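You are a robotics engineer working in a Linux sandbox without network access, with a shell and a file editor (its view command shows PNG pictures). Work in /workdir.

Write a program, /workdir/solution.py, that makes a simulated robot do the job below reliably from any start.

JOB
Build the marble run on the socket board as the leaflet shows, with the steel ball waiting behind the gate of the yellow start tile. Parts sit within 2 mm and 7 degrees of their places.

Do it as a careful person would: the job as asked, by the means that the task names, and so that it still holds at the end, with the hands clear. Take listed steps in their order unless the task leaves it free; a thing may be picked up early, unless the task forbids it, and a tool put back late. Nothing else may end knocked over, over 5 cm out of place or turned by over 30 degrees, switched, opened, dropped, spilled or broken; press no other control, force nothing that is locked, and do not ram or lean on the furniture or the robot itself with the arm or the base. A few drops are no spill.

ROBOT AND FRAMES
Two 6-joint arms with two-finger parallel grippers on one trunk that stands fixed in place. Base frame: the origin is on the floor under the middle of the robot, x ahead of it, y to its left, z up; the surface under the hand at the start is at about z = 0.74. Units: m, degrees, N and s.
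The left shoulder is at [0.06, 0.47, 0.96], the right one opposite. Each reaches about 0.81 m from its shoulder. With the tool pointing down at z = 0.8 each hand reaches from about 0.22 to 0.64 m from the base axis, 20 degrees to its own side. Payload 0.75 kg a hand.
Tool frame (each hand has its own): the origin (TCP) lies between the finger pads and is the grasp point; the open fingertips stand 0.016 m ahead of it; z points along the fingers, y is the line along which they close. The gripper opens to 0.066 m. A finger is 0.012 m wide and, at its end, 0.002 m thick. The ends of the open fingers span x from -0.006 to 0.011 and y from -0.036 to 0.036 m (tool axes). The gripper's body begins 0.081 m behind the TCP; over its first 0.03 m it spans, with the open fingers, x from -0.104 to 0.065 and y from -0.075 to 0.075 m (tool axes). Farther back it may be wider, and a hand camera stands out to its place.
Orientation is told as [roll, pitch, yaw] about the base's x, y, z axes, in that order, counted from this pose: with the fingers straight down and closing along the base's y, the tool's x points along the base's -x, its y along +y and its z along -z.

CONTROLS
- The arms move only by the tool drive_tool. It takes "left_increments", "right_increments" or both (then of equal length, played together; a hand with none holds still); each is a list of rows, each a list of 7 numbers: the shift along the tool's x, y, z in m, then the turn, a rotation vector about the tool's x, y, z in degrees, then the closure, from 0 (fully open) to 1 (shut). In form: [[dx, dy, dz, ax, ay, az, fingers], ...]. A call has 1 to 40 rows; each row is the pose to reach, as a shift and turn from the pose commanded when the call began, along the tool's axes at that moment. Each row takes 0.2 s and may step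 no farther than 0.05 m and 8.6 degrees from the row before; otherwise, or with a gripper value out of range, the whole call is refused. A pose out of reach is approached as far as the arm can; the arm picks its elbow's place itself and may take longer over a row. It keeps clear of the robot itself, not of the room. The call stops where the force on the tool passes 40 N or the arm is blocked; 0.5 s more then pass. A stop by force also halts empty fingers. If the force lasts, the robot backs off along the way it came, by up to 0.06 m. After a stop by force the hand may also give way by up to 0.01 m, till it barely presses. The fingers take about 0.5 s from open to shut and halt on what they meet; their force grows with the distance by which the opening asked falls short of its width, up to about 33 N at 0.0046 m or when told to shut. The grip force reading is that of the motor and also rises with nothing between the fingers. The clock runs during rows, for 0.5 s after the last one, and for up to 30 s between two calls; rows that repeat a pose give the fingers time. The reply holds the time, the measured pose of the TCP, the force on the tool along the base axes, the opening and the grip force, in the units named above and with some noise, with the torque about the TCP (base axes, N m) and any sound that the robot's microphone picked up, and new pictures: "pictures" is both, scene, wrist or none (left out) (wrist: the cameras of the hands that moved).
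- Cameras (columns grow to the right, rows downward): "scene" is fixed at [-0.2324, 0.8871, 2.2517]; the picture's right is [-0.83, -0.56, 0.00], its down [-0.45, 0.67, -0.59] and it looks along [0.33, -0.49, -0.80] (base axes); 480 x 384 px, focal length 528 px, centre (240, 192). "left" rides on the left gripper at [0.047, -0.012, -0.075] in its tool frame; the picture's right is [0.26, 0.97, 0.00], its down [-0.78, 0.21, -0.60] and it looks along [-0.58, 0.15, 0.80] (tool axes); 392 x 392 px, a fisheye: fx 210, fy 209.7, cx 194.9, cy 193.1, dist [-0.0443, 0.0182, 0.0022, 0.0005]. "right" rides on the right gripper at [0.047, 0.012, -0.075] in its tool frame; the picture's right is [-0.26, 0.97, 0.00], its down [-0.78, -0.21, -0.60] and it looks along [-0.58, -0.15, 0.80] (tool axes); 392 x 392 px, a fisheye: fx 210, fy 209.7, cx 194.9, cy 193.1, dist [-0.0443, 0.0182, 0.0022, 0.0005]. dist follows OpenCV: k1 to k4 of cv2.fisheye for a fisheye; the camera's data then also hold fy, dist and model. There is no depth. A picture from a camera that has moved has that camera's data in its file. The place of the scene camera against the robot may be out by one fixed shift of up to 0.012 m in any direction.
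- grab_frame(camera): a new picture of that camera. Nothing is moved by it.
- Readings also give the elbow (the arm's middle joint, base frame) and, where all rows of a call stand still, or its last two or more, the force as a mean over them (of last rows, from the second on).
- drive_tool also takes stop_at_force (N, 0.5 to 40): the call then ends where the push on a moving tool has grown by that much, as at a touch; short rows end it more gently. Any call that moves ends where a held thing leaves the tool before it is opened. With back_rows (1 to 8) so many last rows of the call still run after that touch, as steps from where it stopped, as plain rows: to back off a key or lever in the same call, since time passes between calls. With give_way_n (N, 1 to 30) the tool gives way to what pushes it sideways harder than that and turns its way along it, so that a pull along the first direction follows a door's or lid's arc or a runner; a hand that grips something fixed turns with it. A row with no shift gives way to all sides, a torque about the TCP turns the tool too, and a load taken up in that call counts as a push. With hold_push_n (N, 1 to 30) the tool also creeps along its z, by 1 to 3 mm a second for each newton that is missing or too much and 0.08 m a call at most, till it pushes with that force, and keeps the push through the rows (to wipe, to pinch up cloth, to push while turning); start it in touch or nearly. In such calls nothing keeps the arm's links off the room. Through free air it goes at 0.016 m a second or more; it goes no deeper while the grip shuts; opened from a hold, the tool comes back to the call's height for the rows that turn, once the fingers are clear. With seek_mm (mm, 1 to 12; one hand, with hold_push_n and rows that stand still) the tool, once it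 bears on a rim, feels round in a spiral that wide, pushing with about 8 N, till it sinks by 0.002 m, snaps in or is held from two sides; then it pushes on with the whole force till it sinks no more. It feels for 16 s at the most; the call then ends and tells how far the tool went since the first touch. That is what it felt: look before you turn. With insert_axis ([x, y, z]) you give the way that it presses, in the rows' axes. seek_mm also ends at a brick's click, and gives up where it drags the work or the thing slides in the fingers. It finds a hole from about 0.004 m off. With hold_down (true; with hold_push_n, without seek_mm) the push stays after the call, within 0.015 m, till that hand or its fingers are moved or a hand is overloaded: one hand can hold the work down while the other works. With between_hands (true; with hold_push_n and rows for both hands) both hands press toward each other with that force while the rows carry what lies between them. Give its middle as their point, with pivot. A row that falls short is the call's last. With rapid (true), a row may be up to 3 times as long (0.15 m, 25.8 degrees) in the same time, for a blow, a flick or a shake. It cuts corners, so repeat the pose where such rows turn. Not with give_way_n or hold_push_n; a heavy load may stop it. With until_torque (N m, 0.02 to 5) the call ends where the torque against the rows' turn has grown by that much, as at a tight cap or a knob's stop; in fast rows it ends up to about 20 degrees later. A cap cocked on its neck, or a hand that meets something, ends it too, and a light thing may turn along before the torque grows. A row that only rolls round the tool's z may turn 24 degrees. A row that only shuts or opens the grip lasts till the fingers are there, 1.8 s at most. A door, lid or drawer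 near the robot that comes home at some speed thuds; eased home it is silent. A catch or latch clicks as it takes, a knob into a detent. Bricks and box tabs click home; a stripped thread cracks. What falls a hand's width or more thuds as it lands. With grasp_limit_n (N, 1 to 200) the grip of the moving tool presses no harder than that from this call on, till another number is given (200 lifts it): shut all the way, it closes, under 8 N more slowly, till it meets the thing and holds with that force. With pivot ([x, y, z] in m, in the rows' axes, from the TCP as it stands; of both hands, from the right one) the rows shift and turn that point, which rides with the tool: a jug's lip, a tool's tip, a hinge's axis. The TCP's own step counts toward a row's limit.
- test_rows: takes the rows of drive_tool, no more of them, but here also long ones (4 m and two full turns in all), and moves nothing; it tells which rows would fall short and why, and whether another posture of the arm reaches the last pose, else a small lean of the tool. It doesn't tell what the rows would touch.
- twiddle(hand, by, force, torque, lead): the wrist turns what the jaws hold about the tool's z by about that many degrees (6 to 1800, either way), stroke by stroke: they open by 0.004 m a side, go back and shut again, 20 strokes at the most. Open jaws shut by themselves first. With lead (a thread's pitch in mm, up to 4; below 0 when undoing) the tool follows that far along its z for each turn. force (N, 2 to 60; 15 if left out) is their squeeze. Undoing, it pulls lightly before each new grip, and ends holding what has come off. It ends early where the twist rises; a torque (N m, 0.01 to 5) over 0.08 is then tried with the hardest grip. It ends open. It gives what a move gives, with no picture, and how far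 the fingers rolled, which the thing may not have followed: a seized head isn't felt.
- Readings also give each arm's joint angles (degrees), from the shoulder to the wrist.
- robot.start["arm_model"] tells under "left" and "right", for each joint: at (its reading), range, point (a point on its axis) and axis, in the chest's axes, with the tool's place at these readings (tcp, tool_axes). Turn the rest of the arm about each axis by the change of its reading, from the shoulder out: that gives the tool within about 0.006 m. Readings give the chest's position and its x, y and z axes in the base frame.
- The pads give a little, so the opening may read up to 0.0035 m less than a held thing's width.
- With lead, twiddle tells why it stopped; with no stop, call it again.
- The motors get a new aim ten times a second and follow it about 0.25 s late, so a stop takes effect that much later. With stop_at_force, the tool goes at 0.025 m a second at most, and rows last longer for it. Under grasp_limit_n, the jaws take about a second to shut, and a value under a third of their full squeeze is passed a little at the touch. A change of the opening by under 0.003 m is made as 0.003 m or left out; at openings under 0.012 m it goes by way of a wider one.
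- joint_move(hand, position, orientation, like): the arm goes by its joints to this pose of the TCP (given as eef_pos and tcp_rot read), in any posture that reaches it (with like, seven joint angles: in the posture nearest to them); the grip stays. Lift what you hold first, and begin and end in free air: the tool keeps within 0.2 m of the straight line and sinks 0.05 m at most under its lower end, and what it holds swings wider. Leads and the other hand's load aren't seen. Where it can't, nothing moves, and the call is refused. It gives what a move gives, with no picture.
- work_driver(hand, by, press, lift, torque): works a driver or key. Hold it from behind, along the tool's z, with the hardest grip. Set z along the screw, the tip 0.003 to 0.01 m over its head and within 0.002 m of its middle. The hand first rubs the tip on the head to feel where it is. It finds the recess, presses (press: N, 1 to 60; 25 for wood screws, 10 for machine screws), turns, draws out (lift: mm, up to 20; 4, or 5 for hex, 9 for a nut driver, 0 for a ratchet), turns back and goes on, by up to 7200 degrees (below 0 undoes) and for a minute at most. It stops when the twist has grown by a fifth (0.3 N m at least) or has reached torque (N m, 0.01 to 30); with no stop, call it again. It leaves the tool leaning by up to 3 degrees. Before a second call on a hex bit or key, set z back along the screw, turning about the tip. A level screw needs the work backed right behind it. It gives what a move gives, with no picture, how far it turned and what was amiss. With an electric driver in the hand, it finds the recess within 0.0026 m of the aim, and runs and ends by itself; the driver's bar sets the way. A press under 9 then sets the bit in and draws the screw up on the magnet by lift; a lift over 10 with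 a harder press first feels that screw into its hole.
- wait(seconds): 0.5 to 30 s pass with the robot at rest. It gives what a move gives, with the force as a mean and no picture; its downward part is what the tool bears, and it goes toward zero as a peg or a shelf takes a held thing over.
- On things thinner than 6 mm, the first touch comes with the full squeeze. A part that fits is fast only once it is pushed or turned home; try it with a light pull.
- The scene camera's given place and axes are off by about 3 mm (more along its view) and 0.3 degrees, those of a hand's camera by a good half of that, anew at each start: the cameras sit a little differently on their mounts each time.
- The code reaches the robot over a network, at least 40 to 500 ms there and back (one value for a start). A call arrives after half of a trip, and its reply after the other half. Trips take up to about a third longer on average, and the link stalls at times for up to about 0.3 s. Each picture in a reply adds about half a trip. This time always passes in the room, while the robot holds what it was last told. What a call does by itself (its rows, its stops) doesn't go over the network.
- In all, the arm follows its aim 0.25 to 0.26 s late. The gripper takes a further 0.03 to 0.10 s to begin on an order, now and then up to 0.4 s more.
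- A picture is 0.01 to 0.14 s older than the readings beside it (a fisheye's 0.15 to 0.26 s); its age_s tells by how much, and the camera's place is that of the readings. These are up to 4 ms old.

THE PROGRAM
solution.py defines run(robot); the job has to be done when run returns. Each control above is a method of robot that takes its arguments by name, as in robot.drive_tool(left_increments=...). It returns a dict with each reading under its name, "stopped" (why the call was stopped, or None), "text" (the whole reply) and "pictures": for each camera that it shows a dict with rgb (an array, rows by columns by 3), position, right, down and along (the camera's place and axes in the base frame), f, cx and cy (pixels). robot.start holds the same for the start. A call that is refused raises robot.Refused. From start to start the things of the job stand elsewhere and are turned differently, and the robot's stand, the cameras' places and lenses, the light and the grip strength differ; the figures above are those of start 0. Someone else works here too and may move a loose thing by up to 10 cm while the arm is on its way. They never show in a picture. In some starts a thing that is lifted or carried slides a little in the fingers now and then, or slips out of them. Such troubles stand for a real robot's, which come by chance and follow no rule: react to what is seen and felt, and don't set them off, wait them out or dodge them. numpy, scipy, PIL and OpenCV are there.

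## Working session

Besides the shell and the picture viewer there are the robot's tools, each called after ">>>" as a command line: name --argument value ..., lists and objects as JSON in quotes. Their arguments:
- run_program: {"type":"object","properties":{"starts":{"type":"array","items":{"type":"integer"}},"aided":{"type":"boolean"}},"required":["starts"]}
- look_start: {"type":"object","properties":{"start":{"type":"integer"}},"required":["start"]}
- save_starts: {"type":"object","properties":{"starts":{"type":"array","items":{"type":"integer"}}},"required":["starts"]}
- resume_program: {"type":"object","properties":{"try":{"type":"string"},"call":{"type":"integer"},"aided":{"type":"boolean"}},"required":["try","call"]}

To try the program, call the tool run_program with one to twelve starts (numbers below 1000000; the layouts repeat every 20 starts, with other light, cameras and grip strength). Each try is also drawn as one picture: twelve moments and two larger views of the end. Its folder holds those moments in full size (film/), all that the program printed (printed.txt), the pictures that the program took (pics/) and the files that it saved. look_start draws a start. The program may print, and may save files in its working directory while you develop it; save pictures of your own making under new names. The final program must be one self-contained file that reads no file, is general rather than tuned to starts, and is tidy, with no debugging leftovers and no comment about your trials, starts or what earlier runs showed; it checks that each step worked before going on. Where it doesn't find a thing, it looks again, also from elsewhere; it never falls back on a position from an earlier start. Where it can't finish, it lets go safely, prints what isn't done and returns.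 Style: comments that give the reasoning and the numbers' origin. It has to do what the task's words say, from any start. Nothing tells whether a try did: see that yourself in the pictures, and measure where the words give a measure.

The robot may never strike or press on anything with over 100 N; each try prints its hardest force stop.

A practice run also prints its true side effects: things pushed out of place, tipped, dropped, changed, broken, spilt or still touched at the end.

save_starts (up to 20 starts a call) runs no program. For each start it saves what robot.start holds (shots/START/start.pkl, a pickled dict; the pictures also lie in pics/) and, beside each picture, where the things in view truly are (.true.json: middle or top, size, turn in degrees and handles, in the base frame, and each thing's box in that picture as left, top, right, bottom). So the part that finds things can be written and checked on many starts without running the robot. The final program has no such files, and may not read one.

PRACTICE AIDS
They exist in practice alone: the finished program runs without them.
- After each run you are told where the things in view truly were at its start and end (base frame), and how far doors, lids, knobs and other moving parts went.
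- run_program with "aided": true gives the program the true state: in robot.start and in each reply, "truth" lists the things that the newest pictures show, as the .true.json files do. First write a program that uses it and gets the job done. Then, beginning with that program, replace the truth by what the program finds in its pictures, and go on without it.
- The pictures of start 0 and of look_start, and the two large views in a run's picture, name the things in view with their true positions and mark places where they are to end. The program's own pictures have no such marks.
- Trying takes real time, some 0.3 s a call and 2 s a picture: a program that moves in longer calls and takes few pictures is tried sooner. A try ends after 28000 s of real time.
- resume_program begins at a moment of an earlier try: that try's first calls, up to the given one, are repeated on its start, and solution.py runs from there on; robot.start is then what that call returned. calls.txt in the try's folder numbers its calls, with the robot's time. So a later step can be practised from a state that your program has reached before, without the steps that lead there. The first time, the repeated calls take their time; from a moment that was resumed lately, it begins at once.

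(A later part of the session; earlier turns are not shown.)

```bash
cd /workdir; cat src/30_pictures.py src/35_hand.py
```

```text
# --------------------------------------------------------------------------
# Pictures, and fitting a thing's edges to them
# --------------------------------------------------------------------------

class Shot:
    """A hand camera's picture, the camera's true pose (eye) and the pixels that the hand leaves free."""

    def __init__(self, picture, eye=np.eye(4)):
        self.rgb = np.asarray(picture["rgb"], np.float32)
        self.focal = np.array([picture["f"], picture["fy"]])
        self.centre = np.array([picture["cx"], picture["cy"]])
        self.dist = np.r_[np.asarray(picture["dist"])[::-1], 1.0]
        self.eye = eye
        self.free = np.zeros(self.rgb.shape[:2], np.uint8)
        # The fisheye's circle ends at about 225 px.
        cv2.circle(self.free, tuple(int(c) for c in self.centre), 216, 1, -1)
        self.free[:4] = self.free[-4:] = self.free[:, :4] = self.free[:, -4:] = 0
        self.blocks = []

    def behind(self, solids):
        """The same shot, with more upright cylinders in the way."""
        shot = copy.copy(self)
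        shot.blocks = self.blocks + list(solids)
        return shot

    def blurred(self, pixels):
        shot = copy.copy(self)
        shot.rgb = cv2.GaussianBlur(self.rgb, (0, 0), pixels)
        return shot

    def pixels(self, points):
        seen = (points - self.eye[:3, 3]) @ self.eye[:3, :3]
        radius = np.maximum(np.hypot(seen[..., 0], seen[..., 1]), 1e-12)
        angle = np.minimum(np.arctan2(radius, seen[..., 2]), 1.5)
        scale = angle * np.polyval(self.dist, angle ** 2) / radius
        return seen[..., :2] * scale[..., None] * self.focal + self.centre

    def rays(self, pixels):
        offset = (np.asarray(pixels, float) - self.centre) / self.focal
        angle = radius = np.maximum(norm(offset, axis=-1, keepdims=True), 1e-9)
        for _ in range(6):
            angle = radius / np.polyval(self.dist, angle ** 2)
        return np.concatenate([offset / radius * np.sin(angle), np.cos(angle)], -1) @ self.eye[:3, :3].T

    def sample(self, pixels, image=None, how=cv2.INTER_LINEAR):
        image = self.rgb if image is None else image
        flat = np.asarray(pixels, np.float32).reshape(-1, pixels.shape[-2], 2)
        return cv2.remap(image, flat, None, how).reshape(pixels.shape[:-1] + image.shape[2:])

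    def shows(self, points):
        """Which points are hidden neither by the hand nor by an upright cylinder in blocks."""
        shown = self.sample(self.pixels(points), self.free, cv2.INTER_NEAREST) > 0
        sight = self.eye[:3, 3] - points
        slope = sight[..., :2] / np.maximum(sight[..., 2:], 1e-6)
        for middle, radius, low, high in self.blocks:
            offset = middle - points[..., :2]
            rise = (offset * slope).sum(-1) / np.maximum((slope ** 2).sum(-1), 1e-9)
            rise = np.clip(rise, np.maximum(low - points[..., 2], 0), high - points[..., 2])
            shown &= (rise < 0) | (norm(offset - slope * rise[..., None], axis=-1) > radius)
        return shown

    def plan(self, pose, reach, cell):
        """The square of the plane z = 0 of a pose, seen straight on (rows along its y): colours, shown, points."""
        ticks = np.arange(-round(reach / cell), round(reach / cell) + 1) * cell
        x, y = np.meshgrid(ticks, ticks)
        points = carry(pose, np.dstack([x, y, 0 * x]))
        return self.sample(self.pixels(points)), self.shows(points), points


class Edges:
    """Points on a thing's edges in its own axes.

    Each has the edge's direction, a direction across it, and the weights of red,
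    green and blue in what grows across it (all 0: any change of colour will do).
    """

    def __init__(self, points, along, across, grows):
        self.points = np.asarray(points, float)
        self.along, self.across, self.grows = (
            np.broadcast_to(np.asarray(a, float), self.points.shape) for a in (along, across, grows))

    def fields(self):
        return self.points, self.along, self.across, self.grows

    def __add__(self, other):
        return Edges(*map(np.concatenate, zip(self.fields(), other.fields())))

    def __getitem__(self, chosen):
        return Edges(*(field[chosen] for field in self.fields()))

    def at(self, pose):
        rotation = pose[:3, :3].T
        return Edges(carry(pose, self.points), self.along @ rotation, self.across @ rotation, self.grows)


ANY = np.zeros(3)
BRIGHT = np.ones(3) / 3
RED, GREEN, BLUE = np.eye(3)


def joined(pieces):
    pieces = list(pieces)
    return sum(pieces[1:], pieces[0])


def line(start, end, across, grows, count):
    start, end = np.array(start, float), np.array(end, float)
    share = (np.arange(count)[:, None] + 0.5) / count
    return Edges(start + (end - start) * share, unit(end - start), across, grows)


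def arc(radius, z, grows, count, first=0.0, last=360.0, middle=(0.0, 0.0)):
    """Part of a level circle, between two angles in degrees; across is outward."""
    angle = (first + (np.arange(count) + 0.5) * (last - first) / count) * DEG
    out = np.c_[np.cos(angle), np.sin(angle), 0 * angle]
    return Edges(out * radius + [*middle, z], np.c_[-out[:, 1], out[:, 0], 0 * angle], out, grows)


def hexagon(apothem, z, grows, count):
    """The straight part of a hexagon's sides, two of which face along x."""
    side = line((apothem, -0.45 * apothem, z), (apothem, 0.45 * apothem, z), (1, 0, 0), grows, count)
    return joined(side.at(turn("z", k * 60 * DEG)) for k in range(6))


def edge_strength(change, grows):
    """How well changes of colour across edges (..., edges, 3) agree with what is to grow there."""
    return np.where(grows.any(-1), (change * grows).sum(-1), norm(change, axis=-1) / np.sqrt(3))


def match_scores(shot, poses, edges, blur=1.0, full=12.0):
    """For each of many poses, the share of the shown edges that have a step of `full` grey levels."""
    poses = np.asarray(poses)
    image = cv2.GaussianBlur(shot.rgb, (0, 0), 0.7 * blur)
    step = 1.2 * blur * norm(poses[0, :3, 3] - shot.eye[:3, 3]) / shot.focal[0] * edges.across
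    near, far = carry(poses, edges.points - step), carry(poses, edges.points + step)
    change = shot.sample(shot.pixels(far), image) - shot.sample(shot.pixels(near), image)
    shown = shot.shows(near) & shot.shows(far)
    strength = np.tanh(edge_strength(change, edges.grows) / full)
    return (strength * shown).sum(1) / np.maximum(shown.sum(1), 0.3 * shown.shape[1])


def nearest_steps(shot, edges, span):
    """Look up to span px to both sides of each edge: the best step's pixel, the normal, the
    step's height, and +1 or -1 as the picture gets brighter or darker along the normal."""
    pixel = shot.pixels(edges.points)
    along = unit(shot.pixels(edges.points + 0.1 * MM * edges.along) - pixel)
    normal = along[:, ::-1] * [-1, 1]
    normal *= np.sign((normal * (shot.pixels(edges.points + 0.1 * MM * edges.across) - pixel)).sum(1))[:, None]
    ticks = np.arange(-span - 1.5, span + 1.51, 0.5)
    comb = pixel[:, None] + normal[:, None] * ticks[:, None]
    colour = sum(shot.sample(comb + k * along[:, None], how=cv2.INTER_CUBIC) for k in (-1, 0, 1)) / 3
    change = colour[:, 2:] - colour[:, :-2]
    slope = edge_strength((change[:, :-2] + 2 * change[:, 1:-1] + change[:, 2:]) / 4, edges.grows[:, None])
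    before, here, after, ticks = slope[:, :-2], slope[:, 1:-1], slope[:, 2:], ticks[3:-3]
    peaks = np.where((here >= before) & (here > after), here, 0)
    best = np.arange(len(pixel)), np.argmax(peaks * np.exp(-0.5 * (ticks / span) ** 2), 1)
    curve = np.minimum(before[best] - 2 * here[best] + after[best], -1e-6)
    offset = ticks[best[1]] + np.clip(0.25 * (before[best] - after[best]) / curve, -0.5, 0.5)
    return pixel + normal * offset[:, None], normal, peaks[best], np.sign(change[:, 2:-2][best].sum(-1))


Fit = namedtuple("Fit", "pose information matched shown")


def fit_edges(shot, pose, edges, slack, spans=(3, 2, 1.5), expected=None, faint=3.0):
    """Shift and turn a thing till its edges lie on the picture's.

    slack is how far each of the six numbers of a step from the expected pose may be
    out.  A seventh unknown takes up that bright areas grow by some tenths of a pixel.
    """
    expected = pose if expected is None else expected
    prior = 1 / np.r_[slack, 0.2] ** 2
    glow = 0.0
    for span in spans:
        own = edges[shot.shows(carry(pose, edges.points))]
        if len(own.points) < 6:
            return Fit(pose, np.zeros((6, 6)), 0, 0)
        found, normal, height, rises = nearest_steps(shot, own.at(pose), span)
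        trust = np.clip(height / faint - 1, 0, 1)
        for round_ in range(4):
            points = carry(pose, own.points)
            pixel = shot.pixels(points)
            pull = np.stack([((shot.pixels(points + 1e-6 * axis) - pixel) * normal).sum(1) * 1e6
                             for axis in pose[:3, :3].T], 1)
            rows = np.c_[pull, np.cross(own.points, pull), -rises]
            miss = ((found - pixel) * normal).sum(1) - glow * rows[:, 6]
            # Neighbouring points err together, so each counts as good to 0.4 px only.
            weight = trust / (1 + (miss / max(0.6, span / (1 + round_))) ** 2) ** 2 / 0.4 ** 2
            information = rows.T @ (rows * weight[:, None])
            step = np.linalg.solve(information + np.diag(prior), rows.T @ (weight * miss)
                                   - prior * np.r_[to_step(inv(expected) @ pose), glow])
            pose, glow = pose @ from_step(step[:6]), glow + step[6]
    information = information[:6, :6] - np.outer(information[:6, 6], information[6, :6]) / (information[6, 6] + prior[6])
    return Fit(pose, information, int(((np.abs(miss) < 0.8) & (height > faint)).sum()), len(miss))


def slack(across, up, lean, yaw):
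    """A fit's slack from mm across, mm up, degrees of lean and degrees of yaw."""
    return np.array([across * MM, across * MM, up * MM, lean * DEG, lean * DEG, yaw * DEG])


# --------------------------------------------------------------------------
# The hand as its own camera sees it
# --------------------------------------------------------------------------

FULL_GAP = 0.066
PINCH = shift(3.6 * MM, 0, 16.3 * MM)   # midway between the fingertips' edges, where the toed-in fingers grip


def tool_pose(position, heading, tilt=0.0, roll=0.0):
    """The tool with its camera behind it as seen along heading, and its fingers tilted that way."""
    return level(*position, heading) @ turn("x", roll) @ turn("y", -tilt) @ DOWN


def nominal_mount(side):
    """The camera in the tool's axes, as the robot's description gives it."""
    s = SIDE[side]
    axes = np.array([[0.26 * s, 0.97, 0.0], [-0.78, 0.21 * s, -0.6], [-0.58, 0.15 * s, 0.8]]).T
    return frame(Rotation.from_matrix(axes).as_matrix(), (0.047, -0.012 * s, -0.075))


def finger_corners(gap, s):
    """One finger's outline, measured in hand pictures: the near and the far corner of its
    tip, a point up its far edge and one up its back (s is the sign of its y)."""
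    corners = np.array([(8.8, 0.1, 16.8), (-1.6, 0.1, 16.8), (-23.1, 5.8, -45), (16.7, 19.6, -25)]) * MM
    return (corners + (0, gap / 2, 0)) * (1, s, 1)


def hand_points(gap):
    """Points on the outside of the fingers and of the gripper's body."""
    points = []
    for s in (-1, 1):
        near, far, up, back = finger_corners(gap, s)
        outer = np.array([0, s, 0]) * MM
        for tip, root in ((near + 2 * outer, back), (far + 2 * outer, up + 20 * outer), (near, back - 16 * outer), (far, up)):
            points += [tip + share * (root - tip) for share in (0, 0.12, 0.3, 0.6, 1)]
    body = itertools.product(np.linspace(-104, 65, 7), np.linspace(-75, 75, 7))
    return np.array(points + [np.array([x, y, -81]) * MM for x, y in body if x in (-104, 65) or abs(y) == 75])


def finger_edges(gap):
    pieces = []
    for s in (-1, 1):
        near, far, up, back = finger_corners(gap, s)
        pieces += [line(near + 0.15 * (far - near), far + 0.15 * (near - far), (0, -s, 0), BRIGHT, 6),
                   line(far + 0.03 * (up - far), up, (0, -s, 0), BRIGHT, 14),
                   line(near + 0.05 * (back - near), back, (1, 0, 0.3), BRIGHT, 14)]
    return joined(pieces)


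def find_mount(side, pictures, gap):
    """The camera's true place on the hand, from the fingers' outline.

    The brightest of several pictures at each pixel shows the black fingers on a light ground.
    """
    shot = Shot({**pictures[0], "rgb": np.max([p["rgb"] for p in pictures], 0)}, nominal_mount(side))
    edges = finger_edges(gap)
    # The cameras are off by about 1 mm across their view and 2 mm along it.
    steps = itertools.product(np.arange(-4, 4.1, 0.5), np.arange(-4, 4.1, 0.5), np.arange(-7, 7.1, 1))
    tries = [shift(*shot.eye[:3, :3] @ step * MM) for step in np.array(list(steps))]
    first = tries[np.argmax(match_scores(shot, tries, edges, full=60))]
    fit = fit_edges(shot, first, edges, slack(3, 3, 0.2, 0.2), expected=np.eye(4), faint=8)
    if fit.matched < 0.7 * fit.shown:
        raise Trouble(f"the {side} camera does not show its fingers clearly")
    return inv(fit.pose) @ shot.eye


def mask_hand(shot, tool, gap):
    """Strike the fingers, their knuckles and the palm out of a shot's free pixels."""
    hidden = np.zeros_like(shot.free)
    for s in (-1, 1):
        near, far, up, back = finger_corners(gap, s)
        knuckle = [back + np.array([x, s * y, z]) * MM for x, y, z in ((6, 4, -6), (10, 25, -15), (-20, 60, -45))]
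        corners = np.array([near, back, *knuckle, far + 1.4 * (up - far), far, near])
        outline = np.concatenate([np.linspace(a, b, 8) for a, b in zip(corners, corners[1:])])
        cv2.fillPoly(hidden, [np.int32(np.round(shot.pixels(carry(tool, outline))))], 1)
    hidden[340:] = 1
    shot.free[cv2.dilate(hidden, np.ones((5, 5), np.uint8)) > 0] = 0
```

```bash
cd /workdir; cat src/45_parts.py
```

```text
# --------------------------------------------------------------------------
# The parts.  Sizes are in mm here, fitted to hand pictures from several sides.
# --------------------------------------------------------------------------

STOREY = 10 * MM    # the body of a riser or tile
PEG = 3 * MM        # the hexagonal peg under it, and the depth of a socket

Solid = namedtuple("Solid", "middle radius low high")   # an upright cylinder


def mm_line(start, end, count, across=(0, 1, 0), grows=ANY):
    return line(np.array(start) * MM, np.array(end) * MM, across, grows, count)


def mm_arc(radius, z, count, first=0.0, last=360.0, middle=(0, 0), grows=ANY):
    return arc(radius * MM, z * MM, grows, count, first, last, np.array(middle) * MM)


def grip_pose(heading, tilt, roll=0.0, depth=0.0):
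    """The tool with the lower corner of its 10.4 mm wide fingertips this far under the origin (degrees and mm)."""
    beyond = (depth - 5.2 * abs(np.sin(tilt * DEG))) / np.cos(tilt * DEG)
    return tool_pose((0, 0, 0), heading * DEG, tilt * DEG, roll * DEG) @ shift(z=beyond * MM) @ inv(PINCH)


class Kind:
    """What a sort of part looks like, and how it can be held."""

    name = ""
    period = 2 * np.pi   # after this turn it looks and fits the same
    stands = 0.0         # its origin's height over a flat top that it lies on
    face = 0.0           # the height, over its origin, of what is seen from above
    width = 0.0          # between the fingers
    opening = FULL_GAP   # of the fingers as they come and go
    cylinders = ()       # x, y, radius, bottom and top of the cylinders that it is made of
    cell = 2 * MM        # of the plan in which it is sought
    stencil_yaws = (0.0,)
    blur = 0.0           # evens out glints before its edges are fitted
    contrast = 0.3       # the least difference of its tint between it and its surroundings
    sure = 0.8           # the least share of its edges that a true sighting matches
    drop = 2.5 * MM      # how far over its seat it is let go
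    guided = PEG         # below this height over its seat it can touch the seat's sides
    within = np.array([0.5 * MM, 1.5 * DEG, 1.0 * DEG])   # how well it is lined up: place, lean and yaw

    def __init__(self):
        poses, awkwardness = zip(*self.list_grips())
        self.grips, self.awkwardness = np.array(poses), np.array(awkwardness)
        self.size = max(np.hypot(x, y) + radius for x, y, radius, _, _ in self.cylinders)
        # Points around its underside, to keep it off things while it is carried.
        self.hull = np.concatenate([mm_arc(radius, -self.stands / MM, int(radius / 2) + 1, middle=(x, y)).points
                                    for x, y, radius, _, _ in self.cylinders])

    def list_grips(self):
        """Yield each pose of the tool in the part's axes, with a cost for how awkward it is."""
        raise NotImplementedError

    def tint(self, rgb):
        """How much each pixel has of the part's colour, from 0 to 1."""
        return ramp(rgb[..., 2], 50, 200)

    def zones(self, x, y):
        """Where, around its origin, that colour is and where it is not (x and y in mm)."""
        raise NotImplementedError

    def outline(self, eye):
        """The edges that fix its place, for a camera at this point of its own axes."""
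        raise NotImplementedError

    def edges(self, eye):
        """All of its edges."""
        return self.outline(eye)

    def solids(self, pose):
        for x, y, radius, low, high in np.array(self.cylinders) * MM:
            middle = carry(pose, (x, y, 0))
            yield Solid(middle[:2], radius, middle[2] + low, middle[2] + high)

    def seatings(self):
        """Each way to let it go over a seat, in the seat's axes, with a cost."""
        return [(turn("z", yaw), 0.0) for yaw in np.arange(0, 2 * np.pi - 1e-6, self.period)]

    def turned_like(self, seat, pose):
        """Of the ways to sit on a seat, the one nearest to a pose."""
        yaw = yaw_of(inv(seat) @ pose)
        return seat @ turn("z", yaw - wrap(yaw, self.period))


class Disc(Kind):
    """A riser or tile; its origin is the middle of the face that it stands on, above its peg."""

    radius = 29.5
    stands = PEG
    face = STOREY
    contrast = 0.6
    sure = 0.6
    ports = ()       # directions of its pockets, in degrees
    rim = None       # the top edge of its wall
    inner = None     # the edges that fix its turn

    def __init__(self):
        self.width = 2 * self.radius * MM
        self.cylinders = ((0, 0, self.radius - 0.3, 0, 9.5),) + self.cylinders
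        super().__init__()

    def list_grips(self):
        for heading, tilt in itertools.product(range(0, 360, 5), range(0, 46, 5)):
            # A finger is 10 degrees wide to each side at the rim, and a pocket 13.
            if all(abs(wrap(heading + 90 - port, 180)) >= 30 for port in self.ports):
                # The fingertips' middle is 4 to 5.5 mm up its wall, so that their lower corner stays clear.
                pose = shift(z=(4 + 2 * np.sin(tilt * DEG)) * MM) @ tool_pose((0, 0, 0), heading * DEG, tilt * DEG)
                # Beyond 30 degrees the camera sees its top at a very flat angle.
                yield pose @ inv(PINCH), (tilt / 25) ** 2 + (tilt / 30) ** 6

    def zones(self, x, y):
        distance = np.hypot(x, y) - self.radius
        return distance < -3, (distance > 4) & (distance < 10)

    def edges(self, eye):
        return self.outline(eye) + self.inner


class Riser(Disc):
    name = "teal riser"
    radius = 22.5
    period = 60 * DEG
    rim = mm_arc(22.35, 10, 36, grows=-RED)
    inner = hexagon(14.95 * MM, STOREY, GREEN, 5)

    def tint(self, rgb):
        return ramp(1 - rgb[..., 0] / (rgb[..., 1:].min(-1) + 5), 0.15, 0.35)

    def outline(self, eye):
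        """Both edges of the white ring, which reaches 1.3 mm down the wall."""
        faces = ((eye - self.rim.points) * self.rim.across).sum(1) > 0
        outer = Edges(self.rim.points - np.outer(faces, (0, 0, 1.3 * MM)), *self.rim.fields()[1:])
        return outer + mm_arc(20.7, 10, 36, grows=RED)


def pocket_edges(port):
    """The top of the 13.6 mm wide pocket that takes a rail's end."""
    return joined(mm_line((23, y, 10), (28.3, y, 10), 3) for y in (-6.8, 6.8)).at(turn("z", port * DEG))


class Tile(Disc):
    def outline(self, eye):
        """The wall's top, and its foot where it faces the camera; neither where the two can't be told apart."""
        sight = eye - self.rim.points
        wall = self.rim.points[:, 2] * (sight * self.rim.across).sum(1) / norm(sight, axis=1)
        foot = Edges(self.rim.points * (1, 1, 0), *self.rim.fields()[1:])
        return self.rim[(wall < 0.4 * MM) | (wall > 2.2 * MM)] + foot[wall > 2.2 * MM]


class Bend(Tile):
    name = "white bend tile"
    ports = (180, 60)
    rim = mm_arc(29.5, 10, 32, 196, 404) + mm_arc(29.5, 10, 14, 76, 164)
    inner = joined([pocket_edges(180), pocket_edges(60)]
                   + [mm_arc(36.95 + side, 10, 12, 272, 328, (-21.33, 36.95)) for side in (-6.66, 6.66)])

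    def tint(self, rgb):
        return ramp(rgb.min(-1), 100, 170)


class Catch(Tile):
    name = "orange catch tile"
    ports = (180,)
    rim = mm_arc(29.5, 10, 44, -164, 164)
    inner = joined([mm_arc(19.4, 10, 28, -155, 155)] + [mm_line((-19, y, 10), (-28.3, y, 10), 7) for y in (-6.8, 6.8)])

    def tint(self, rgb):
        red, green, blue = np.moveaxis(rgb + 5, -1, 0)
        return ramp(green / red, 0.72, 0.6) * ramp(blue / red, 0.55, 0.42)


class Start(Tile):
    """Its half away from the pocket is 6 mm higher and carries the gate's button."""

    name = "yellow start tile"
    ports = (0,)
    cylinders = ((-15, 0, 14, 0, 15.5), (-9, 17, 10, 0, 15.5), (-10, -16.7, 5.5, 0, 23.3))
    rim = mm_arc(29.5, 16, 24, 92, 268) + mm_arc(29.5, 10, 9, 16, 76) + mm_arc(29.5, 10, 9, -76, -16)
    inner = joined([pocket_edges(0), mm_arc(6.6, 16, 6, 90, 270, (-15.5, 0)), mm_arc(5.8, 23.8, 12, middle=(-10, -16.7))]
                   + [mm_line((1.75, 8 * s, 16), (1.75, 28.5 * s, 16), 6, (1, 0, 0))
                      + mm_line((-14, 6.6 * s, 16), (1, 6.6 * s, 16), 5)
                      + mm_line((8, 6 * s, 10), (21, 6.8 * s, 10), 4) for s in (-1, 1)])

    def tint(self, rgb):
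        red, green, blue = np.moveaxis(rgb + 5, -1, 0)
        return ramp(green / red, 0.6, 0.72) * ramp(blue / green, 0.55, 0.4)


class Rail(Kind):
    """Two steel rods, joined near each end by a cream plate with cheeks; its origin lies between the rods."""

    period = np.pi
    stands = 3.2 * MM
    width = 12.6 * MM
    opening = 22 * MM
    cell = 1 * MM
    stencil_yaws = np.arange(0, 180, 4) * DEG
    blur = 0.5 * MM
    drop = 5 * MM
    guided = 7.5 * MM

    def __init__(self, name, half, holds, middle_plate=()):
        self.name, self.half, self.holds = name, half, holds
        self.plate_ends = (half - 8.3, half - 17) + middle_plate
        self.within = np.array([0.4 * MM, 1.0 * DEG, 0.4 / half])
        self.cylinders = tuple((x, 0, 7, -3, 2) for x in np.linspace(7 - half, half - 7, int(half / 4)))
        super().__init__()

    def list_grips(self):
        for x, heading, tilt, roll, depth in itertools.product(
                self.holds, (0, 180), range(-10, 46, 5), range(-25, 26, 5), (5.5, 4.5, 3.2)):
            # Rolled fingers meet one rod nearer to their tips.
            spare = depth - 6.3 * abs(np.sin(roll * DEG))
            if spare >= 2.5:
                cost = (tilt / 30) ** 2 + (roll / 15) ** 2 + (x / 30) ** 2 + (5.5 - spare) / 2
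                yield shift(x * MM) @ grip_pose(heading, tilt, roll, depth), cost

    def seatings(self):
        """Let go with one rod a little low, it rolls flat in the pockets; that lets the hand reach farther."""
        return [(flip @ turn("x", roll * DEG), (roll / 9) ** 2)
                for flip, _ in super().seatings() for roll in (0, -7, 7, -14, 14)]

    def zones(self, x, y):
        x, y = self.half - np.abs(x), np.abs(y)
        plates = (x > 9) & (x < 17) & (y < 7.5)
        rods = (x > 0) & (np.abs(y - 5) < 1.1)
        around = (x > -8) & (y < 15) & ((y > 10) | (x < -2)) | (y < 2.1) & ((x < 6) | (x > 20) & (x < self.half - 6))
        return plates | rods, around

    def outline(self, eye):
        """The plates' ends, and the rods' tips and sides; rods are light on a dark ground and dark on a light one."""
        pieces = [mm_line((s * x, -2.3, -1.8), (s * x, 2.3, -1.8), 4, (1, 0, 0)) for s in (-1, 1) for x in self.plate_ends]
        for s in (-1, 1):
            pieces += [mm_line((x, 5 * s - 0.4, 0), (x, 5 * s + 0.4, 0), 2, (1, 0, 0)) for x in (-self.half, self.half)]
            # A rod's outline lies to each side of its axis, across the line of sight; cheeks hide some of the outer one.
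            across = unit(np.array([0, eye[2], 5 * s * MM - eye[1]]))
            for side in (-1, 1):
                point, length = np.array([0, 5 * s, 0]) + 1.2 * side * across, np.array([self.half - 1, 0, 0])
                rod = mm_line(point - length, point + length, int(self.half / 2.2), across)
                from_end = self.half - np.abs(rod.points[:, 0]) / MM
                pieces.append(rod[(side != s) | (from_end < 7) | (from_end > 21)])
        return joined(pieces)


class Ball(Kind):
    name = "steel ball"
    period = 10 * DEG
    stands = 6.35 * MM
    width = 12.7 * MM
    opening = 20 * MM
    cylinders = ((0, 0, 6.35, -6, 6),)
    cell = 1 * MM
    contrast = 0.4
    sure = 0.9
    drop = guided = 5.5 * MM
    within = np.array([0.8 * MM, 5 * DEG, 5 * DEG])

    def list_grips(self):
        for heading, tilt, depth in itertools.product(range(0, 360, 10), range(0, 46, 5), (3.4, 4.2, 5.0)):
            pose = grip_pose(heading, tilt, 0, depth)
            beyond = -(inv(pose @ PINCH))[2, 3]
            if beyond > 1.5 * MM:
                yield pose, (tilt / 30) ** 2 + abs(3.5 - beyond / MM)

    def zones(self, x, y):
        distance = np.hypot(x, y)
        return distance < 4.6, (distance > 7) & (distance < 11)

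    def outline(self, eye):
        """The horizon as the ball mirrors it: the room above is bluer than anything that the ball lies on."""
        normals = unit(unit(eye) + mm_arc(1, 0, 24).across)
        along = unit(np.roll(normals, -1, 0) - np.roll(normals, 1, 0))
        return Edges(self.stands * normals, along, np.cross(along, unit(eye)), -BLUE)

    def turned_like(self, seat, pose):
        return frame(pose[:3, :3], seat[:3, 3])


RISER, BEND, CATCH, START, BALL = Riser(), Bend(), Catch(), Start(), Ball()
SHORT_RAIL = Rail("short track rail", 36.7, holds=(0,))
LONG_RAIL = Rail("long track rail", 66.7, holds=(-22, -14, 0, 14, 22), middle_plate=(4,))


def eye_of(shot, pose):
    return carry(inv(pose), shot.eye[:3, 3])


def trials(x=(0,), y=(0,), z=(0,), pitch=(0,), yaw=(0,)):
    """Every combination of these shifts (mm) and turns (degrees), as poses."""
    steps = np.array(list(itertools.product(x, y, z, pitch, yaw)), float)
    poses = np.tile(np.eye(4), (len(steps), 1, 1))
    poses[:, :3, 3] = steps[:, :3] * MM
    poses[:, :3, :3] = Rotation.from_euler("yz", steps[:, 3:], degrees=True).as_matrix()
    return poses


def span(reach, step=1):
    return np.arange(-reach, reach + step / 2, step)


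def locate(shot, kind, guess, tries, loose, swing=0, axes=None):
    """Fit a part near a guess.

    Its outline is sought among the tries, and a disc's turn within swing degrees.  Then all of its
    edges are fitted, with the slack given by loose.  Tries and slack are in its own axes, or in those given.
    """
    axes = guess if axes is None else axes
    own = inv(axes) @ guess
    if kind.blur:
        shot = shot.blurred(kind.blur * shot.focal[0] / norm(eye_of(shot, guess)))
    outline = kind.outline(eye_of(shot, guess)).at(own)
    pose = expected = axes @ tries[np.argmax(match_scores(shot, axes @ tries, outline, full=25))]
    if isinstance(kind, Disc):
        pose = fit_edges(shot, pose, outline, loose, (3, 2)).pose
        turns = own @ trials(yaw=span(swing)) @ inv(own)
        twist = turns[np.argmax(match_scores(shot, pose @ turns, kind.inner.at(own)))]
        pose, expected = pose @ twist, expected @ twist
    fit = fit_edges(shot, pose, kind.edges(eye_of(shot, pose @ own)).at(own), loose, (2.5, 2, 1.5), expected)
    return fit._replace(pose=fit.pose @ own)


def locate_held(shot, kind, tool, held):
    """Fit a part in the fingers: it lies midway between them, but may have slid or swung in their plane."""
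    pinch, guess = tool @ PINCH, tool @ held
    across = pinch[:3, 1]
    forward = unit(np.cross(across, guess[:3, 2]))
    if isinstance(kind, Rail):
        # The flat fingers leave a rail no turn about the upright.
        along = forward * np.sign(forward @ guess[:3, 0])
        up = unit(guess[:3, 2] - along * (along @ guess[:3, 2]))
        guess[:3, :3] = np.array([along, np.cross(up, along), up]).T
    guess[:3, 3] -= across * (across @ (guess - pinch)[:3, 3])
    axes = frame(np.array([forward, across, np.cross(forward, across)]).T, pinch[:3, 3])
    loose = np.array([3 * MM, 0.2 * MM, 3 * MM, 1.5 * DEG, 3 * DEG, (0.2 if isinstance(kind, Rail) else 3) * DEG])
    tries = trials(x=span(9), z=span(9), pitch=span(12, 2))
    if kind is BALL:
        loose[3:], tries = 0.1 * DEG, trials(x=span(4), z=span(3))
    return locate(shot, kind, guess, tries, loose, 6, axes)


def spot(shot, kind, height):
    """Poses at this height at which the picture shows the kind's colour in the kind's shape, the best first."""
    ahead = shot.eye[:3, 3] + (shot.eye[2, 3] - height) * shot.eye[:3, 2] / 2
    colours, shown, points = shot.plan(shift(ahead[0], ahead[1], height + kind.face), 0.25, kind.cell)
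    tint = np.float32(np.where(shown, kind.tint(colours), 0))
    cells = int((kind.size + 12) * MM / kind.cell)
    ticks = np.arange(-cells, cells + 1) * kind.cell / MM
    x, y = np.meshgrid(ticks, ticks)
    answers = []
    for yaw in kind.stencil_yaws:
        inside, outside = kind.zones(x * np.cos(yaw) + y * np.sin(yaw), y * np.cos(yaw) - x * np.sin(yaw))
        stencil = np.float32(inside / inside.sum() - outside / outside.sum())
        answers.append(cv2.filter2D(tint, -1, stencil, borderType=cv2.BORDER_CONSTANT))
    answer, best_yaw = np.max(answers, 0), np.argmax(answers, 0)
    while answer.max() > kind.contrast:
        row, column = np.unravel_index(np.argmax(answer), answer.shape)
        yield level(*points[row, column, :2], height, kind.stencil_yaws[best_yaw[row, column]])
        cv2.circle(answer, (int(column), int(row)), int(kind.width / kind.cell), 0.0, -1)
```

```bash
cd /workdir; cat src/40_board.py src/50_arm.py
```

```text
# --------------------------------------------------------------------------
# The board, which also serves to calibrate the arms
# --------------------------------------------------------------------------

TABLE_Z = 0.74
BOARD_HEIGHT = 0.016
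PITCH = 0.060
ROW = PITCH * np.sqrt(3) / 2

# Board axes: the origin on its top in the middle, x along the rows, y from the row of six to the row of four.
SOCKETS = np.array([(x * PITCH, y * ROW, 0) for y, count in ((-1, 6), (0, 5), (1, 4))
                    for x in np.arange(count) - (count - 1) / 2])
CORNERS = SOCKETS[[0, 11, 14, 5]]
BOARD_MARGIN = 0.0357   # from a corner socket's middle to the rounded outline

# The white print has much more blue in it than the tan sockets or the wooden table.
SOCKET_EDGES = joined(hexagon(15 * MM, 0, BLUE, 5).at(shift(*socket)) for socket in SOCKETS)


def board_stencil(cell, yaw):
    """A filter that answers to the board's pattern: dark sockets in a white field, and no white around it."""
    ticks = np.arange(-round(0.23 / cell), round(0.23 / cell) + 1) * cell
    x, y = np.meshgrid(ticks, ticks)
    points = carry(turn("z", -yaw), np.dstack([x, y, 0 * x]))
    distance = norm(points[:, :, None] - SOCKETS, axis=-1).min(-1)
    zones = (distance < 0.014, (distance > 0.019) & (distance < 0.032), (distance > 0.042) & (distance < 0.062))
    return np.float32(sum(w * zone / zone.sum() for w, zone in zip((-0.7, 1.0, -0.3), zones)))


def search_board(shot, height):
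    """The board's pose, from nothing but its height; None if it isn't in the picture."""
    cell = 0.005
    ahead = shot.eye[:3, 3] + 0.1 * shot.eye[:3, 2]
    colours, shown, points = shot.plan(shift(ahead[0], ahead[1], height), 0.5, cell)
    if not shown.any():
        return None
    dark, light = np.percentile(colours[shown][:, 2], [40, 96])
    white = np.float32(np.where(shown, np.clip((colours[..., 2] - dark) / (light - dark + 1), 0, 1) - 0.5, 0))
    guesses = []
    for yaw in np.arange(0, 360, 5) * DEG:
        answer = cv2.filter2D(white, -1, board_stencil(cell, yaw), borderType=cv2.BORDER_CONSTANT)
        for _ in range(2):
            row, column = np.unravel_index(np.argmax(answer), answer.shape)
            guesses.append((answer[row, column], level(*points[row, column], yaw)))
            cv2.circle(answer, (int(column), int(row)), 8, -1.0, -1)
    # A guess that is one socket out, or turned round, also answers well; the true one explains the most edges.
    guesses.sort(key=lambda guess: -guess[0])
    fits = [fit_edges(shot, pose, SOCKET_EDGES, slack(30, 15, 5, 5), (8, 6, 4, 3, 2, 1.5)) for _, pose in guesses[:8]]
    best = max(fits, key=lambda fit: 2 * fit.matched - fit.shown)
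    return best if best.matched > max(270, 0.92 * best.shown) else None


class Calibration:
    """Both arms' faults and the board's place, fitted to the pictures that show the board."""

    Sighting = namedtuple("Sighting", "side q board_in_tool weight place")

    def __init__(self):
        self.linkage = {side: Linkage(side) for side in SIDE}
        self.places = []     # x, y and yaw of the board; one more each time that it is found moved
        self.height = TABLE_Z + BOARD_HEIGHT
        self.sightings = []

    @property
    def board(self):
        x, y, yaw = self.places[-1]
        return level(x, y, self.height, yaw)

    def add(self, side, q, fit, moved=False):
        if moved or not self.places:
            self.places.append(np.r_[fit.pose[:2, 3], yaw_of(fit.pose)])
        tool = self.linkage[side].tool(q)
        # Beside the picture's own doubt, the readings leave 0.2 mm and 0.05 degrees open at the hand.
        lever = inv(fit.pose) @ tool
        spread = np.eye(6)
        spread[:3, 3:] = np.cross(lever[:3, 3], np.eye(3)).T
        doubt = inv(fit.information + 1e-3 * np.eye(6)) + spread @ np.diag(slack(0.2, 0.2, 0.05, 0.05) ** 2) @ spread.T
        self.sightings.append(self.Sighting(side, q, inv(lever), np.linalg.cholesky(inv(doubt)).T, len(self.places) - 1))

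    @staticmethod
    def misses(sighting, values):
        x, y, yaw, height = values[16:]
        board = Linkage(sighting.side, values[:16]).tool(sighting.q) @ sighting.board_in_tool
        return sighting.weight @ to_step(inv(board) @ level(x, y, height, yaw))

    def solve(self, rounds=2):
        values = np.r_[self.linkage["left"].faults, self.linkage["right"].faults, self.height, np.ravel(self.places)]
        usual = np.r_[np.zeros(32), TABLE_Z + BOARD_HEIGHT, np.ravel(self.places)]
        prior = 1 / np.r_[Linkage.SPREAD, Linkage.SPREAD, 2 * MM, np.ones(3 * len(self.places))] ** 2
        for _ in range(rounds):
            normal, pull = np.diag(prior), prior * (usual - values)
            for sighting in self.sightings:
                first = 16 * list(SIDE).index(sighting.side)
                own = np.r_[first:first + 16, 33 + 3 * sighting.place + np.arange(3), 32]
                miss = self.misses(sighting, values[own])
                rows = np.array([miss - self.misses(sighting, values[own] + 1e-6 * e) for e in np.eye(20)]).T * 1e6
                normal[np.ix_(own, own)] += rows.T @ rows
                pull[own] += rows.T @ miss
            values = values + np.linalg.solve(normal, pull)
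        self.linkage = {side: Linkage(side, values[16 * k:16 * k + 16]) for k, side in enumerate(SIDE)}
        self.height, self.places = values[32], list(values[33:].reshape(-1, 3))


# --------------------------------------------------------------------------
# Moving an arm
# --------------------------------------------------------------------------

def resting(side, q):
    """The command at which the joints rest at q; they sag in proportion to their load."""
    return q - np.array([0, 0.18, 0.075, 0.6, 0.6, 0]) * DEG * weight_torques(side, q)


def stiction(side, q):
    """How far beyond that a command must lead for a joint to move (command less reading, going both ways)."""
    return np.array([0.18, 0.38 + 0.095 * weight_torques(side, q)[1], 0.47, 0.33, 0.28, 0.35]) * DEG


def bearing(side, position):
    offset = np.asarray(position)[:2] - shoulder(side)[:2]
    return np.arctan2(offset[1], offset[0])


class Arm:
    """One arm, moved in true poses and with its joints' friction allowed for."""

    def __init__(self, robot, side, calibration):
        self.robot, self.side, self.calibration = robot, side, calibration
        self.mount = nominal_mount(side)
        self.closure = 0.0
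        self.picture = robot.start["pictures"].get(side)
        self.read(robot.start)
        self.command = read_pose(side, robot.start)   # rows count from it

    @property
    def linkage(self):
        return self.calibration.linkage[self.side]

    @property
    def tool(self):
        return self.linkage.tool(self.q)

    def read(self, reply):
        self.q = read_joints(self.side, reply)
        self.gap = reply[self.side + "_finger_gap"]

    def can_reach(self, pose, spare=0.0):
        return joint_room(self.linkage.solve(pose)).min() >= spare

    def strain(self, poses):
        """A cost for each of many poses that grows toward the joints' limits; infinite close to them."""
        usual = self.linkage.bend(np.array([0, 45, 70, 0, 50, 0]) * DEG)
        room = joint_room(joints_for(self.side, poses) - usual)
        return np.where(room.min(1) > 3 * DEG, 2 * (ramp(room, 15 * DEG, 0) ** 2).sum(1), np.inf)

    def swing(self, q):
        """Go by joint_move, which also sets the command anew; only for free air."""
        self.command = chain(self.side, resting(self.side, q))[0]
        angles = Rotation.from_matrix((self.command @ DOWN)[:3, :3]).as_euler("xyz", degrees=True)
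        try:
            self.read(self.robot.joint_move(hand=self.side, position=self.command[:3, 3].tolist(),
                                            orientation=angles.tolist()))
        except self.robot.Refused as refusal:
            raise Trouble(f"the {self.side} arm refused a move: {refusal}") from refusal

    def play(self, commands):
        """Send joint commands, one a row; steps that are too long for a row are split."""
        poses, last = [], self.command
        for q in commands:
            pose = chain(self.side, q)[0]
            step = to_step(inv(last) @ pose)
            parts = 1 + int(max(norm(step[:3]) / 0.049, norm(step[3:]) / (8.5 * DEG)))
            poses += [between(last, pose, (k + 1) / parts) for k in range(parts)]
            last = pose
        for first in range(0, len(poses), 40):
            batch = poses[first:first + 40]
            steps = [to_step(inv(self.command) @ pose) for pose in batch]
            rows = [np.r_[step[:3], step[3:] / DEG, self.closure].tolist() for step in steps]
            reply = self.robot.drive_tool(**{self.side + "_increments": rows})
            self.read(reply)
            self.command = batch[-1]
            if reply["stopped"] or "out of reach" in reply["text"]:
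                self.swing(self.q)
                raise Trouble(f"the {self.side} arm was stopped: {reply['stopped'] or 'out of reach'}")

    def follow(self, path):
        """Go through joint readings, one a row, each joint's command leading it by its friction."""
        commands, lead, last = [], np.zeros(6), self.q
        for q in path:
            lead = np.clip(lead + (q - last) / (0.15 * DEG), -1, 1)
            commands.append(resting(self.side, q) + lead * stiction(self.side, q))
            last = q
        self.play(commands + [commands[-1], resting(self.side, last)])

    def straight(self, start, end, speed):
        step = to_step(inv(start) @ end)
        rows = 1 + int(max(norm(step[:3]) / (0.2 * speed), norm(step[3:]) / (7 * DEG)))
        return [self.linkage.solve(between(start, end, (k + 1) / rows)) for k in range(rows)]

    def move(self, *poses, speed=0.15):
        """Go in straight lines through true poses."""
        self.follow([q for a, b in zip((self.tool,) + poses, poses) for q in self.straight(a, b, speed)])

    def sweep(self, start, end, speed=0.2):
        """The way between two poses by the joints, at a height that changes evenly."""
        q0, q1 = self.linkage.solve(start), self.linkage.solve(end)
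        rows = 1 + int(max(norm((end - start)[:3, 3]) / (0.2 * speed), np.abs(q1 - q0).max() / (7 * DEG)))
        path = []
        for share in np.arange(1, rows + 1) / rows:
            q = q0 + share * (q1 - q0)
            pose = self.linkage.tool(q)
            pose[2, 3] = start[2, 3] + share * (end[2, 3] - start[2, 3])
            lifted = self.linkage.solve(pose)
            path.append(lifted if joint_room(lifted).min() > -3 * DEG else q)
        return path

    def lever(self, point):
        """How a point that rides with the tool shifts and turns with each joint."""
        _, points, axes = chain(self.side, self.q + self.linkage.bend(self.q))
        return np.r_[np.cross(axes, point - points).T, axes.T]

    def line_up(self, held, goal, within, tries=12):
        """Bring what rides on the tool (held) to where lowering the shoulder alone takes it to the goal.

        The joints move in jerks of about 0.2 degrees.  That is 2 mm from the shoulder
        but 0.6 mm from the wrist, so the wrist is nudged till a jerk lands well.
        """
        for _ in range(tries):
            now = self.tool @ held
            lever = self.lever(now[:3, 3])
            miss = np.r_[(goal - now)[:3, 3], to_step(goal @ inv(now))[3:]]
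            miss -= lever[:, 1] * miss[2] / lever[2, 1]
            if np.all(np.array([norm(miss[:2]), norm(miss[3:5]), abs(miss[5])]) < within):
                return True
            others = lever[:, [0, 2, 3, 4, 5]] - np.outer(lever[:, 1], lever[2, [0, 2, 3, 4, 5]]) / lever[2, 1]
            weights = 1 / np.array([within[0], within[0], 1, within[1], within[1], within[2]])
            best = np.inf, None
            for used in itertools.product((0, 1), repeat=5):
                rows = others * weights[:, None] * used
                step = np.linalg.lstsq(rows, miss * weights, rcond=1e-6)[0]
                scatter = rows * np.array([0.08, 0.2, 0.12, 0.18, 0.16]) * DEG
                left = norm(rows @ step - miss * weights) ** 2 + 0.5 * norm(scatter) ** 2
                if any(used) and left < best[0]:
                    best = left, np.insert(step, 1, 0.0)
            step, stick = best[1], stiction(self.side, self.q)
            far = np.abs(step) > 0.3 * DEG
            rest = resting(self.side, self.q + np.where(far, step, 0))
            push = np.where(far, stick, np.maximum(np.abs(step) / 0.22, 1.3 * stick)) * np.sign(np.round(step, 6))
            self.play([rest + push] * (2 if far.any() else 1) + [rest])
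        return False

    def lower(self, depth, speed=0.02):
        """Lower the hand by the shoulder alone, so that the other joints stay as they were lined up."""
        angle = -depth / self.lever(self.tool[:3, 3])[2, 1]
        rows = 1 + int(abs(depth) / (0.2 * speed))
        self.follow([self.q + np.eye(6)[1] * angle * (k + 1) / rows for k in range(rows)])

    def set_gap(self, gap):
        """Open or shut the fingers while the arm rests."""
        self.closure = float(np.clip(1 - gap / FULL_GAP, 0, 1))
        self.play([resting(self.side, self.q)] * 2)

    def shot(self):
        """The latest picture, with the camera's pose as now calibrated."""
        shot = Shot(self.picture, self.tool @ self.mount)
        mask_hand(shot, self.tool, self.gap)
        return shot

    def look(self):
        self.picture = self.robot.grab_frame(camera=self.side)["pictures"][self.side]
        return self.shot()
```

```bash
cd /workdir; cat src/55_site.py src/60_plan.py
```

```text
# --------------------------------------------------------------------------
# The run as the leaflet shows it, and what is known to stand where
# --------------------------------------------------------------------------

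TRAY_Z = TABLE_Z + 4 * MM
SUPPORT_Z = TABLE_Z + 14.5 * MM   # the middle of a rail on its supports
POST_Z = TABLE_Z + 22 * MM        # the middle of the ball on its post

# The corners of the board in the ball's order: risers, tile, and the tile's turn that points its pockets along the run.
TOWERS = ((4, START, 60), (3, BEND, 180), (1, BEND, 120), (0, CATCH, -60))


class Step:
    """One part of the run: its kind, and the earlier steps that it rests on."""

    def __init__(self, name, kind, rests_on=(), nominal=None):
        self.name, self.kind, self.rests_on, self.nominal = name, kind, rests_on, nominal
        self.pose = None   # in the board's axes, once it has been seen in its place

    def seat(self):
        """Where it belongs, in the board's axes, going by how the parts under it came to lie."""
        under = [step.pose for step in self.rests_on]
        if self.kind is BALL:
            return under[0] @ shift(-12 * MM, 0, 15 * MM)
        if isinstance(self.kind, Rail):
            # The rods' ends lie on the pockets' floors, 3.8 mm up and 26.7 mm from each tile's middle.
            ends = []
            for step, other in zip(self.rests_on, under[::-1]):
                pockets = [carry(step.pose @ turn("z", port * DEG), (26.7 * MM, 0, 3.8 * MM)) for port in step.kind.ports]
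                ends.append(min(pockets, key=lambda pocket: norm(pocket - other[:3, 3])))
            x, y, z = ends[1] - ends[0]
            return level(*np.mean(ends, 0), np.arctan2(y, x)) @ turn("y", -np.arctan2(z, np.hypot(x, y)))
        if not under:
            return self.nominal
        # Each socket has some play; aiming halfway back to the true line keeps a tower from drifting.
        return between(self.nominal, shift(z=STOREY) @ RISER.turned_like(under[0], self.nominal), 0.5)


def leaflet_steps(board):
    """Risers, tiles, rails, ball; within each the far ones first, so that the hand need not reach over them."""
    def remoteness(step):
        spot = carry(board, np.mean([s.nominal[:3, 3] for s in step.rests_on], 0) if step.nominal is None
                     else step.nominal[:3, 3])
        return -round(min(norm((spot - shoulder(side))[:2]) for side in SIDE), 3)

    risers, tiles = [], []
    for number, (corner, (count, kind, yaw)) in enumerate(zip(CORNERS, TOWERS), 1):
        under = ()
        for storey in range(count):
            risers.append(Step(f"riser {storey + 1} of tower {number}", RISER, under, level(*corner[:2], storey * STOREY)))
            under = (risers[-1],)
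        tiles.append(Step(f"the {kind.name} of tower {number}", kind, under, level(*corner[:2], count * STOREY, yaw * DEG)))
    rails = [Step(f"the rail from tower {k + 1} to {k + 2}", kind, tiles[k:k + 2])
             for k, kind in enumerate((SHORT_RAIL, LONG_RAIL, SHORT_RAIL))]
    ball = Step("the ball behind the gate", BALL, tiles[:1])
    return [step for group in (risers, tiles, rails) for step in sorted(group, key=remoteness)] + [ball]


class Part:
    """A part that is not built in."""

    def __init__(self, kind, pose):
        self.kind, self.pose = kind, pose


class Site:
    """The board, the run on it so far, and the loose parts."""

    def __init__(self, board):
        self.board = board
        self.steps = leaflet_steps(board)
        self.loose = []

    def built(self):
        return [step for step in self.steps if step.pose is not None]

    def solids(self, but=None):
        things = [(part.kind, part.pose) for part in self.loose if part is not but]
        things += [(step.kind, self.board @ step.pose) for step in self.built()]
        return [solid for kind, pose in things for solid in kind.solids(pose)]

    def is_clear(self, points, beside, above, but=None, floor=TABLE_Z, leaflet=True):
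        """For each set of points (sets, points, 3): whether all keep their distance from everything."""
        sockets = carry(self.board, SOCKETS)
        x, y, z = np.moveaxis(points, -1, 0)
        z = z - above
        # The leaflet is about as wide as 0.5 m, stands 4 cm or more behind the board and leans back by 17 degrees.
        wall = sockets[:, 0].max() + BOARD_MARGIN + 0.04 + 0.3 * (z - TABLE_Z) if leaflet else np.inf
        clear = (z > floor) & ((x < wall) | (np.abs(y - self.board[1, 3]) > 0.26))
        for middle, radius, _, high in [Solid(p[:2], BOARD_MARGIN, TABLE_Z, p[2]) for p in sockets] + self.solids(but):
            clear &= (z > high) | ((x - middle[0]) ** 2 + (y - middle[1]) ** 2 > (radius + beside) ** 2)
        return clear.all(1)

    def hand_is_clear(self, tools, gap, but=None, floor=TABLE_Z):
        """The fingertips may just touch what they stand over; the farther from them, the more room is kept."""
        points = hand_points(gap)
        room = ramp(PINCH[2, 3] - points[:, 2], 0, 60 * MM)
        return self.is_clear(carry(tools, points), (3 + 7 * room) * MM, (-0.7 + 9 * room) * MM, but, floor)

    def track_board(self, shot, near, but=None):
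        """Fit the board and what is built on it to a picture, truest at a point of the board's axes.

        This follows the board as it gets nudged, and takes out what the calibration has left.
        """
        covered = [under for step in self.built() if isinstance(step.kind, Disc) for under in step.rests_on]
        anchor = shift(*near)
        edges = joined([SOCKET_EDGES] + [step.kind.edges(eye_of(shot, self.board @ step.pose)).at(step.pose)
                                         for step in self.built() if isinstance(step.kind, Disc) and step not in covered])
        edges = edges.at(inv(anchor))
        guess = self.board @ anchor
        guess = level(*guess[:3, 3], yaw_of(guess))
        view = shot.behind(self.solids(but))
        fit = fit_edges(view, guess, edges[norm(edges.points, axis=1) < 0.17], slack(3, 0.7, 0.15, 0.7), (6, 4, 3, 2, 1.5))
        if fit.shown >= 20:
            if fit.matched < 0.5 * fit.shown:
                raise Trouble("the board is not where it was")
            self.board = fit.pose @ inv(anchor)
        return fit

    def scan(self, shot):
        """Add the loose parts that a picture from high up shows; large ones first, as they have bits like small ones."""
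        for kind, height in ((RISER, TRAY_Z + PEG), (START, TRAY_Z + PEG), (CATCH, TRAY_Z + PEG), (BEND, TRAY_Z + PEG),
                             (LONG_RAIL, SUPPORT_Z), (SHORT_RAIL, SUPPORT_Z), (BALL, POST_Z)):
            if self.missing(kind) <= 0:
                continue
            for guess in itertools.islice(spot(shot, kind, height), 12):
                if self.missing(kind) <= 0:
                    break
                if any(norm(guess[:2, 3] - solid.middle) < solid.radius + 9 * MM for solid in self.solids()):
                    continue
                swing = kind.period / 2 if isinstance(kind, Disc) else 4 * DEG
                fit = locate(shot, kind, guess, 3 * MM, swing, slack(3, 0.1, 0.1, 0.1) if kind is BALL else slack(3, 2, 2, 10))
                if fit.matched >= kind.sure * len(kind.edges(eye_of(shot, guess)).points):
                    self.loose.append(Part(kind, fit.pose))

    def missing(self, kind):
        """How many more parts of a kind the run needs than are known."""
        needed = sum(step.kind is kind and step.pose is None for step in self.steps)
        return needed - sum(part.kind is kind for part in self.loose)


# --------------------------------------------------------------------------
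# Choosing a part, an arm and a grip
# --------------------------------------------------------------------------

HOVER = 22 * MM      # the hand looks from this far over where it grips
RELAY_COST = 5.0     # as bad as holding a part with the tool tilted by 40 degrees, twice

# One carry: goal is where the part is to lie, and final tells its seat from a place in between.
Leg = namedtuple("Leg", "cost part arm grip goal final")


class Planner:
    """Neither arm reaches everything, so a part may have to be put down for the other arm, or for another grip."""

    def __init__(self, site, arms):
        self.site, self.arms = site, arms

    def costs(self, arm, kind, pose, but=None):
        """The cost of each of a kind's grips on a part at this pose."""
        tools = pose @ kind.grips
        cost = np.maximum(arm.strain(tools), arm.strain(shift(z=HOVER) @ tools)) + kind.awkwardness / 2
        able = np.isfinite(cost)
        if able.any():
            floor = min(pose[2, 3] - kind.stands, TRAY_Z)
            cost[able] += np.where(self.site.hand_is_clear(tools[able], kind.opening, but, floor), 0, np.inf)
        return cost

    def relay_places(self, kind, but):
        """Free places on the table in front of the board; for the ball, which would roll away there, free sockets."""
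        site = self.site
        if kind is BALL:
            spots = carry(site.board, SOCKETS - (0, 0, PEG))
        else:
            toward_robot = -np.sign(site.board[0, 1])
            spots = carry(site.board, [(x, toward_robot * (ROW + BOARD_MARGIN + 0.055), -BOARD_HEIGHT)
                                       for x in (-0.08, 0, 0.08)])
        size = kind.size * MM + 15 * MM
        for x, y, z in spots:
            if all(norm((x, y) - solid.middle) > solid.radius + size for solid in site.solids(but)):
                for yaw in np.arange(0, 360, 30) * DEG:
                    place = level(x, y, z + kind.stands, yaw)
                    if kind is BALL or site.is_clear(carry(place, kind.hull)[None], 5 * MM, -1 * MM, but)[0]:
                        yield place

    def best_leg(self, parts, seat):
        """The cheapest first carry that brings one of the parts toward a seat."""
        kind = parts[0].kind
        but = parts[0] if len(parts) == 1 else None
        goals, extras = zip(*[(seat @ way, extra) for way, extra in kind.seatings()])
        at_goal = {arm: np.array([self.costs(arm, kind, shift(z=kind.drop) @ goal, but) + extra
                                  for goal, extra in zip(goals, extras)]) for arm in self.arms}
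        # A small cost for turning the hand keeps the choice from wavering between two looks.
        at_part = {(part, arm): self.costs(arm, kind, part.pose, part) + 0.3 * angle_between(arm.tool, part.pose @ kind.grips)
                   for part in parts for arm in self.arms}

        def legs(places, at_place, final, onward=0.0):
            for (part, arm), first in at_part.items():
                total = first + at_place[arm] + onward
                place, grip = np.unravel_index(np.argmin(total), total.shape)
                yield Leg(total[place, grip], part, arm, kind.grips[grip], places[place], final)

        options = list(legs(goals, at_goal, True))
        places = list(self.relay_places(kind, but)) if min(leg.cost for leg in options) > RELAY_COST else []
        if places:
            lying = {arm: np.array([self.costs(arm, kind, place, but) for place in places]) for arm in self.arms}
            onward = np.min([(lying[arm] + at_goal[arm].min(0)).min(1) for arm in self.arms], 0)
            if kind is BALL:
                # It is let go a little over the socket, and how it is turned there doesn't matter.
                lying = {arm: np.array([self.costs(arm, kind, shift(z=PEG) @ place, but) for place in places])
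                         for arm in self.arms}
            options += legs(places, lying, False, RELAY_COST + onward[:, None])
        best = min(options, key=lambda leg: leg.cost)
        if not np.isfinite(best.cost):
            raise Trouble(f"no arm can take the {kind.name} to its place")
        return best
```

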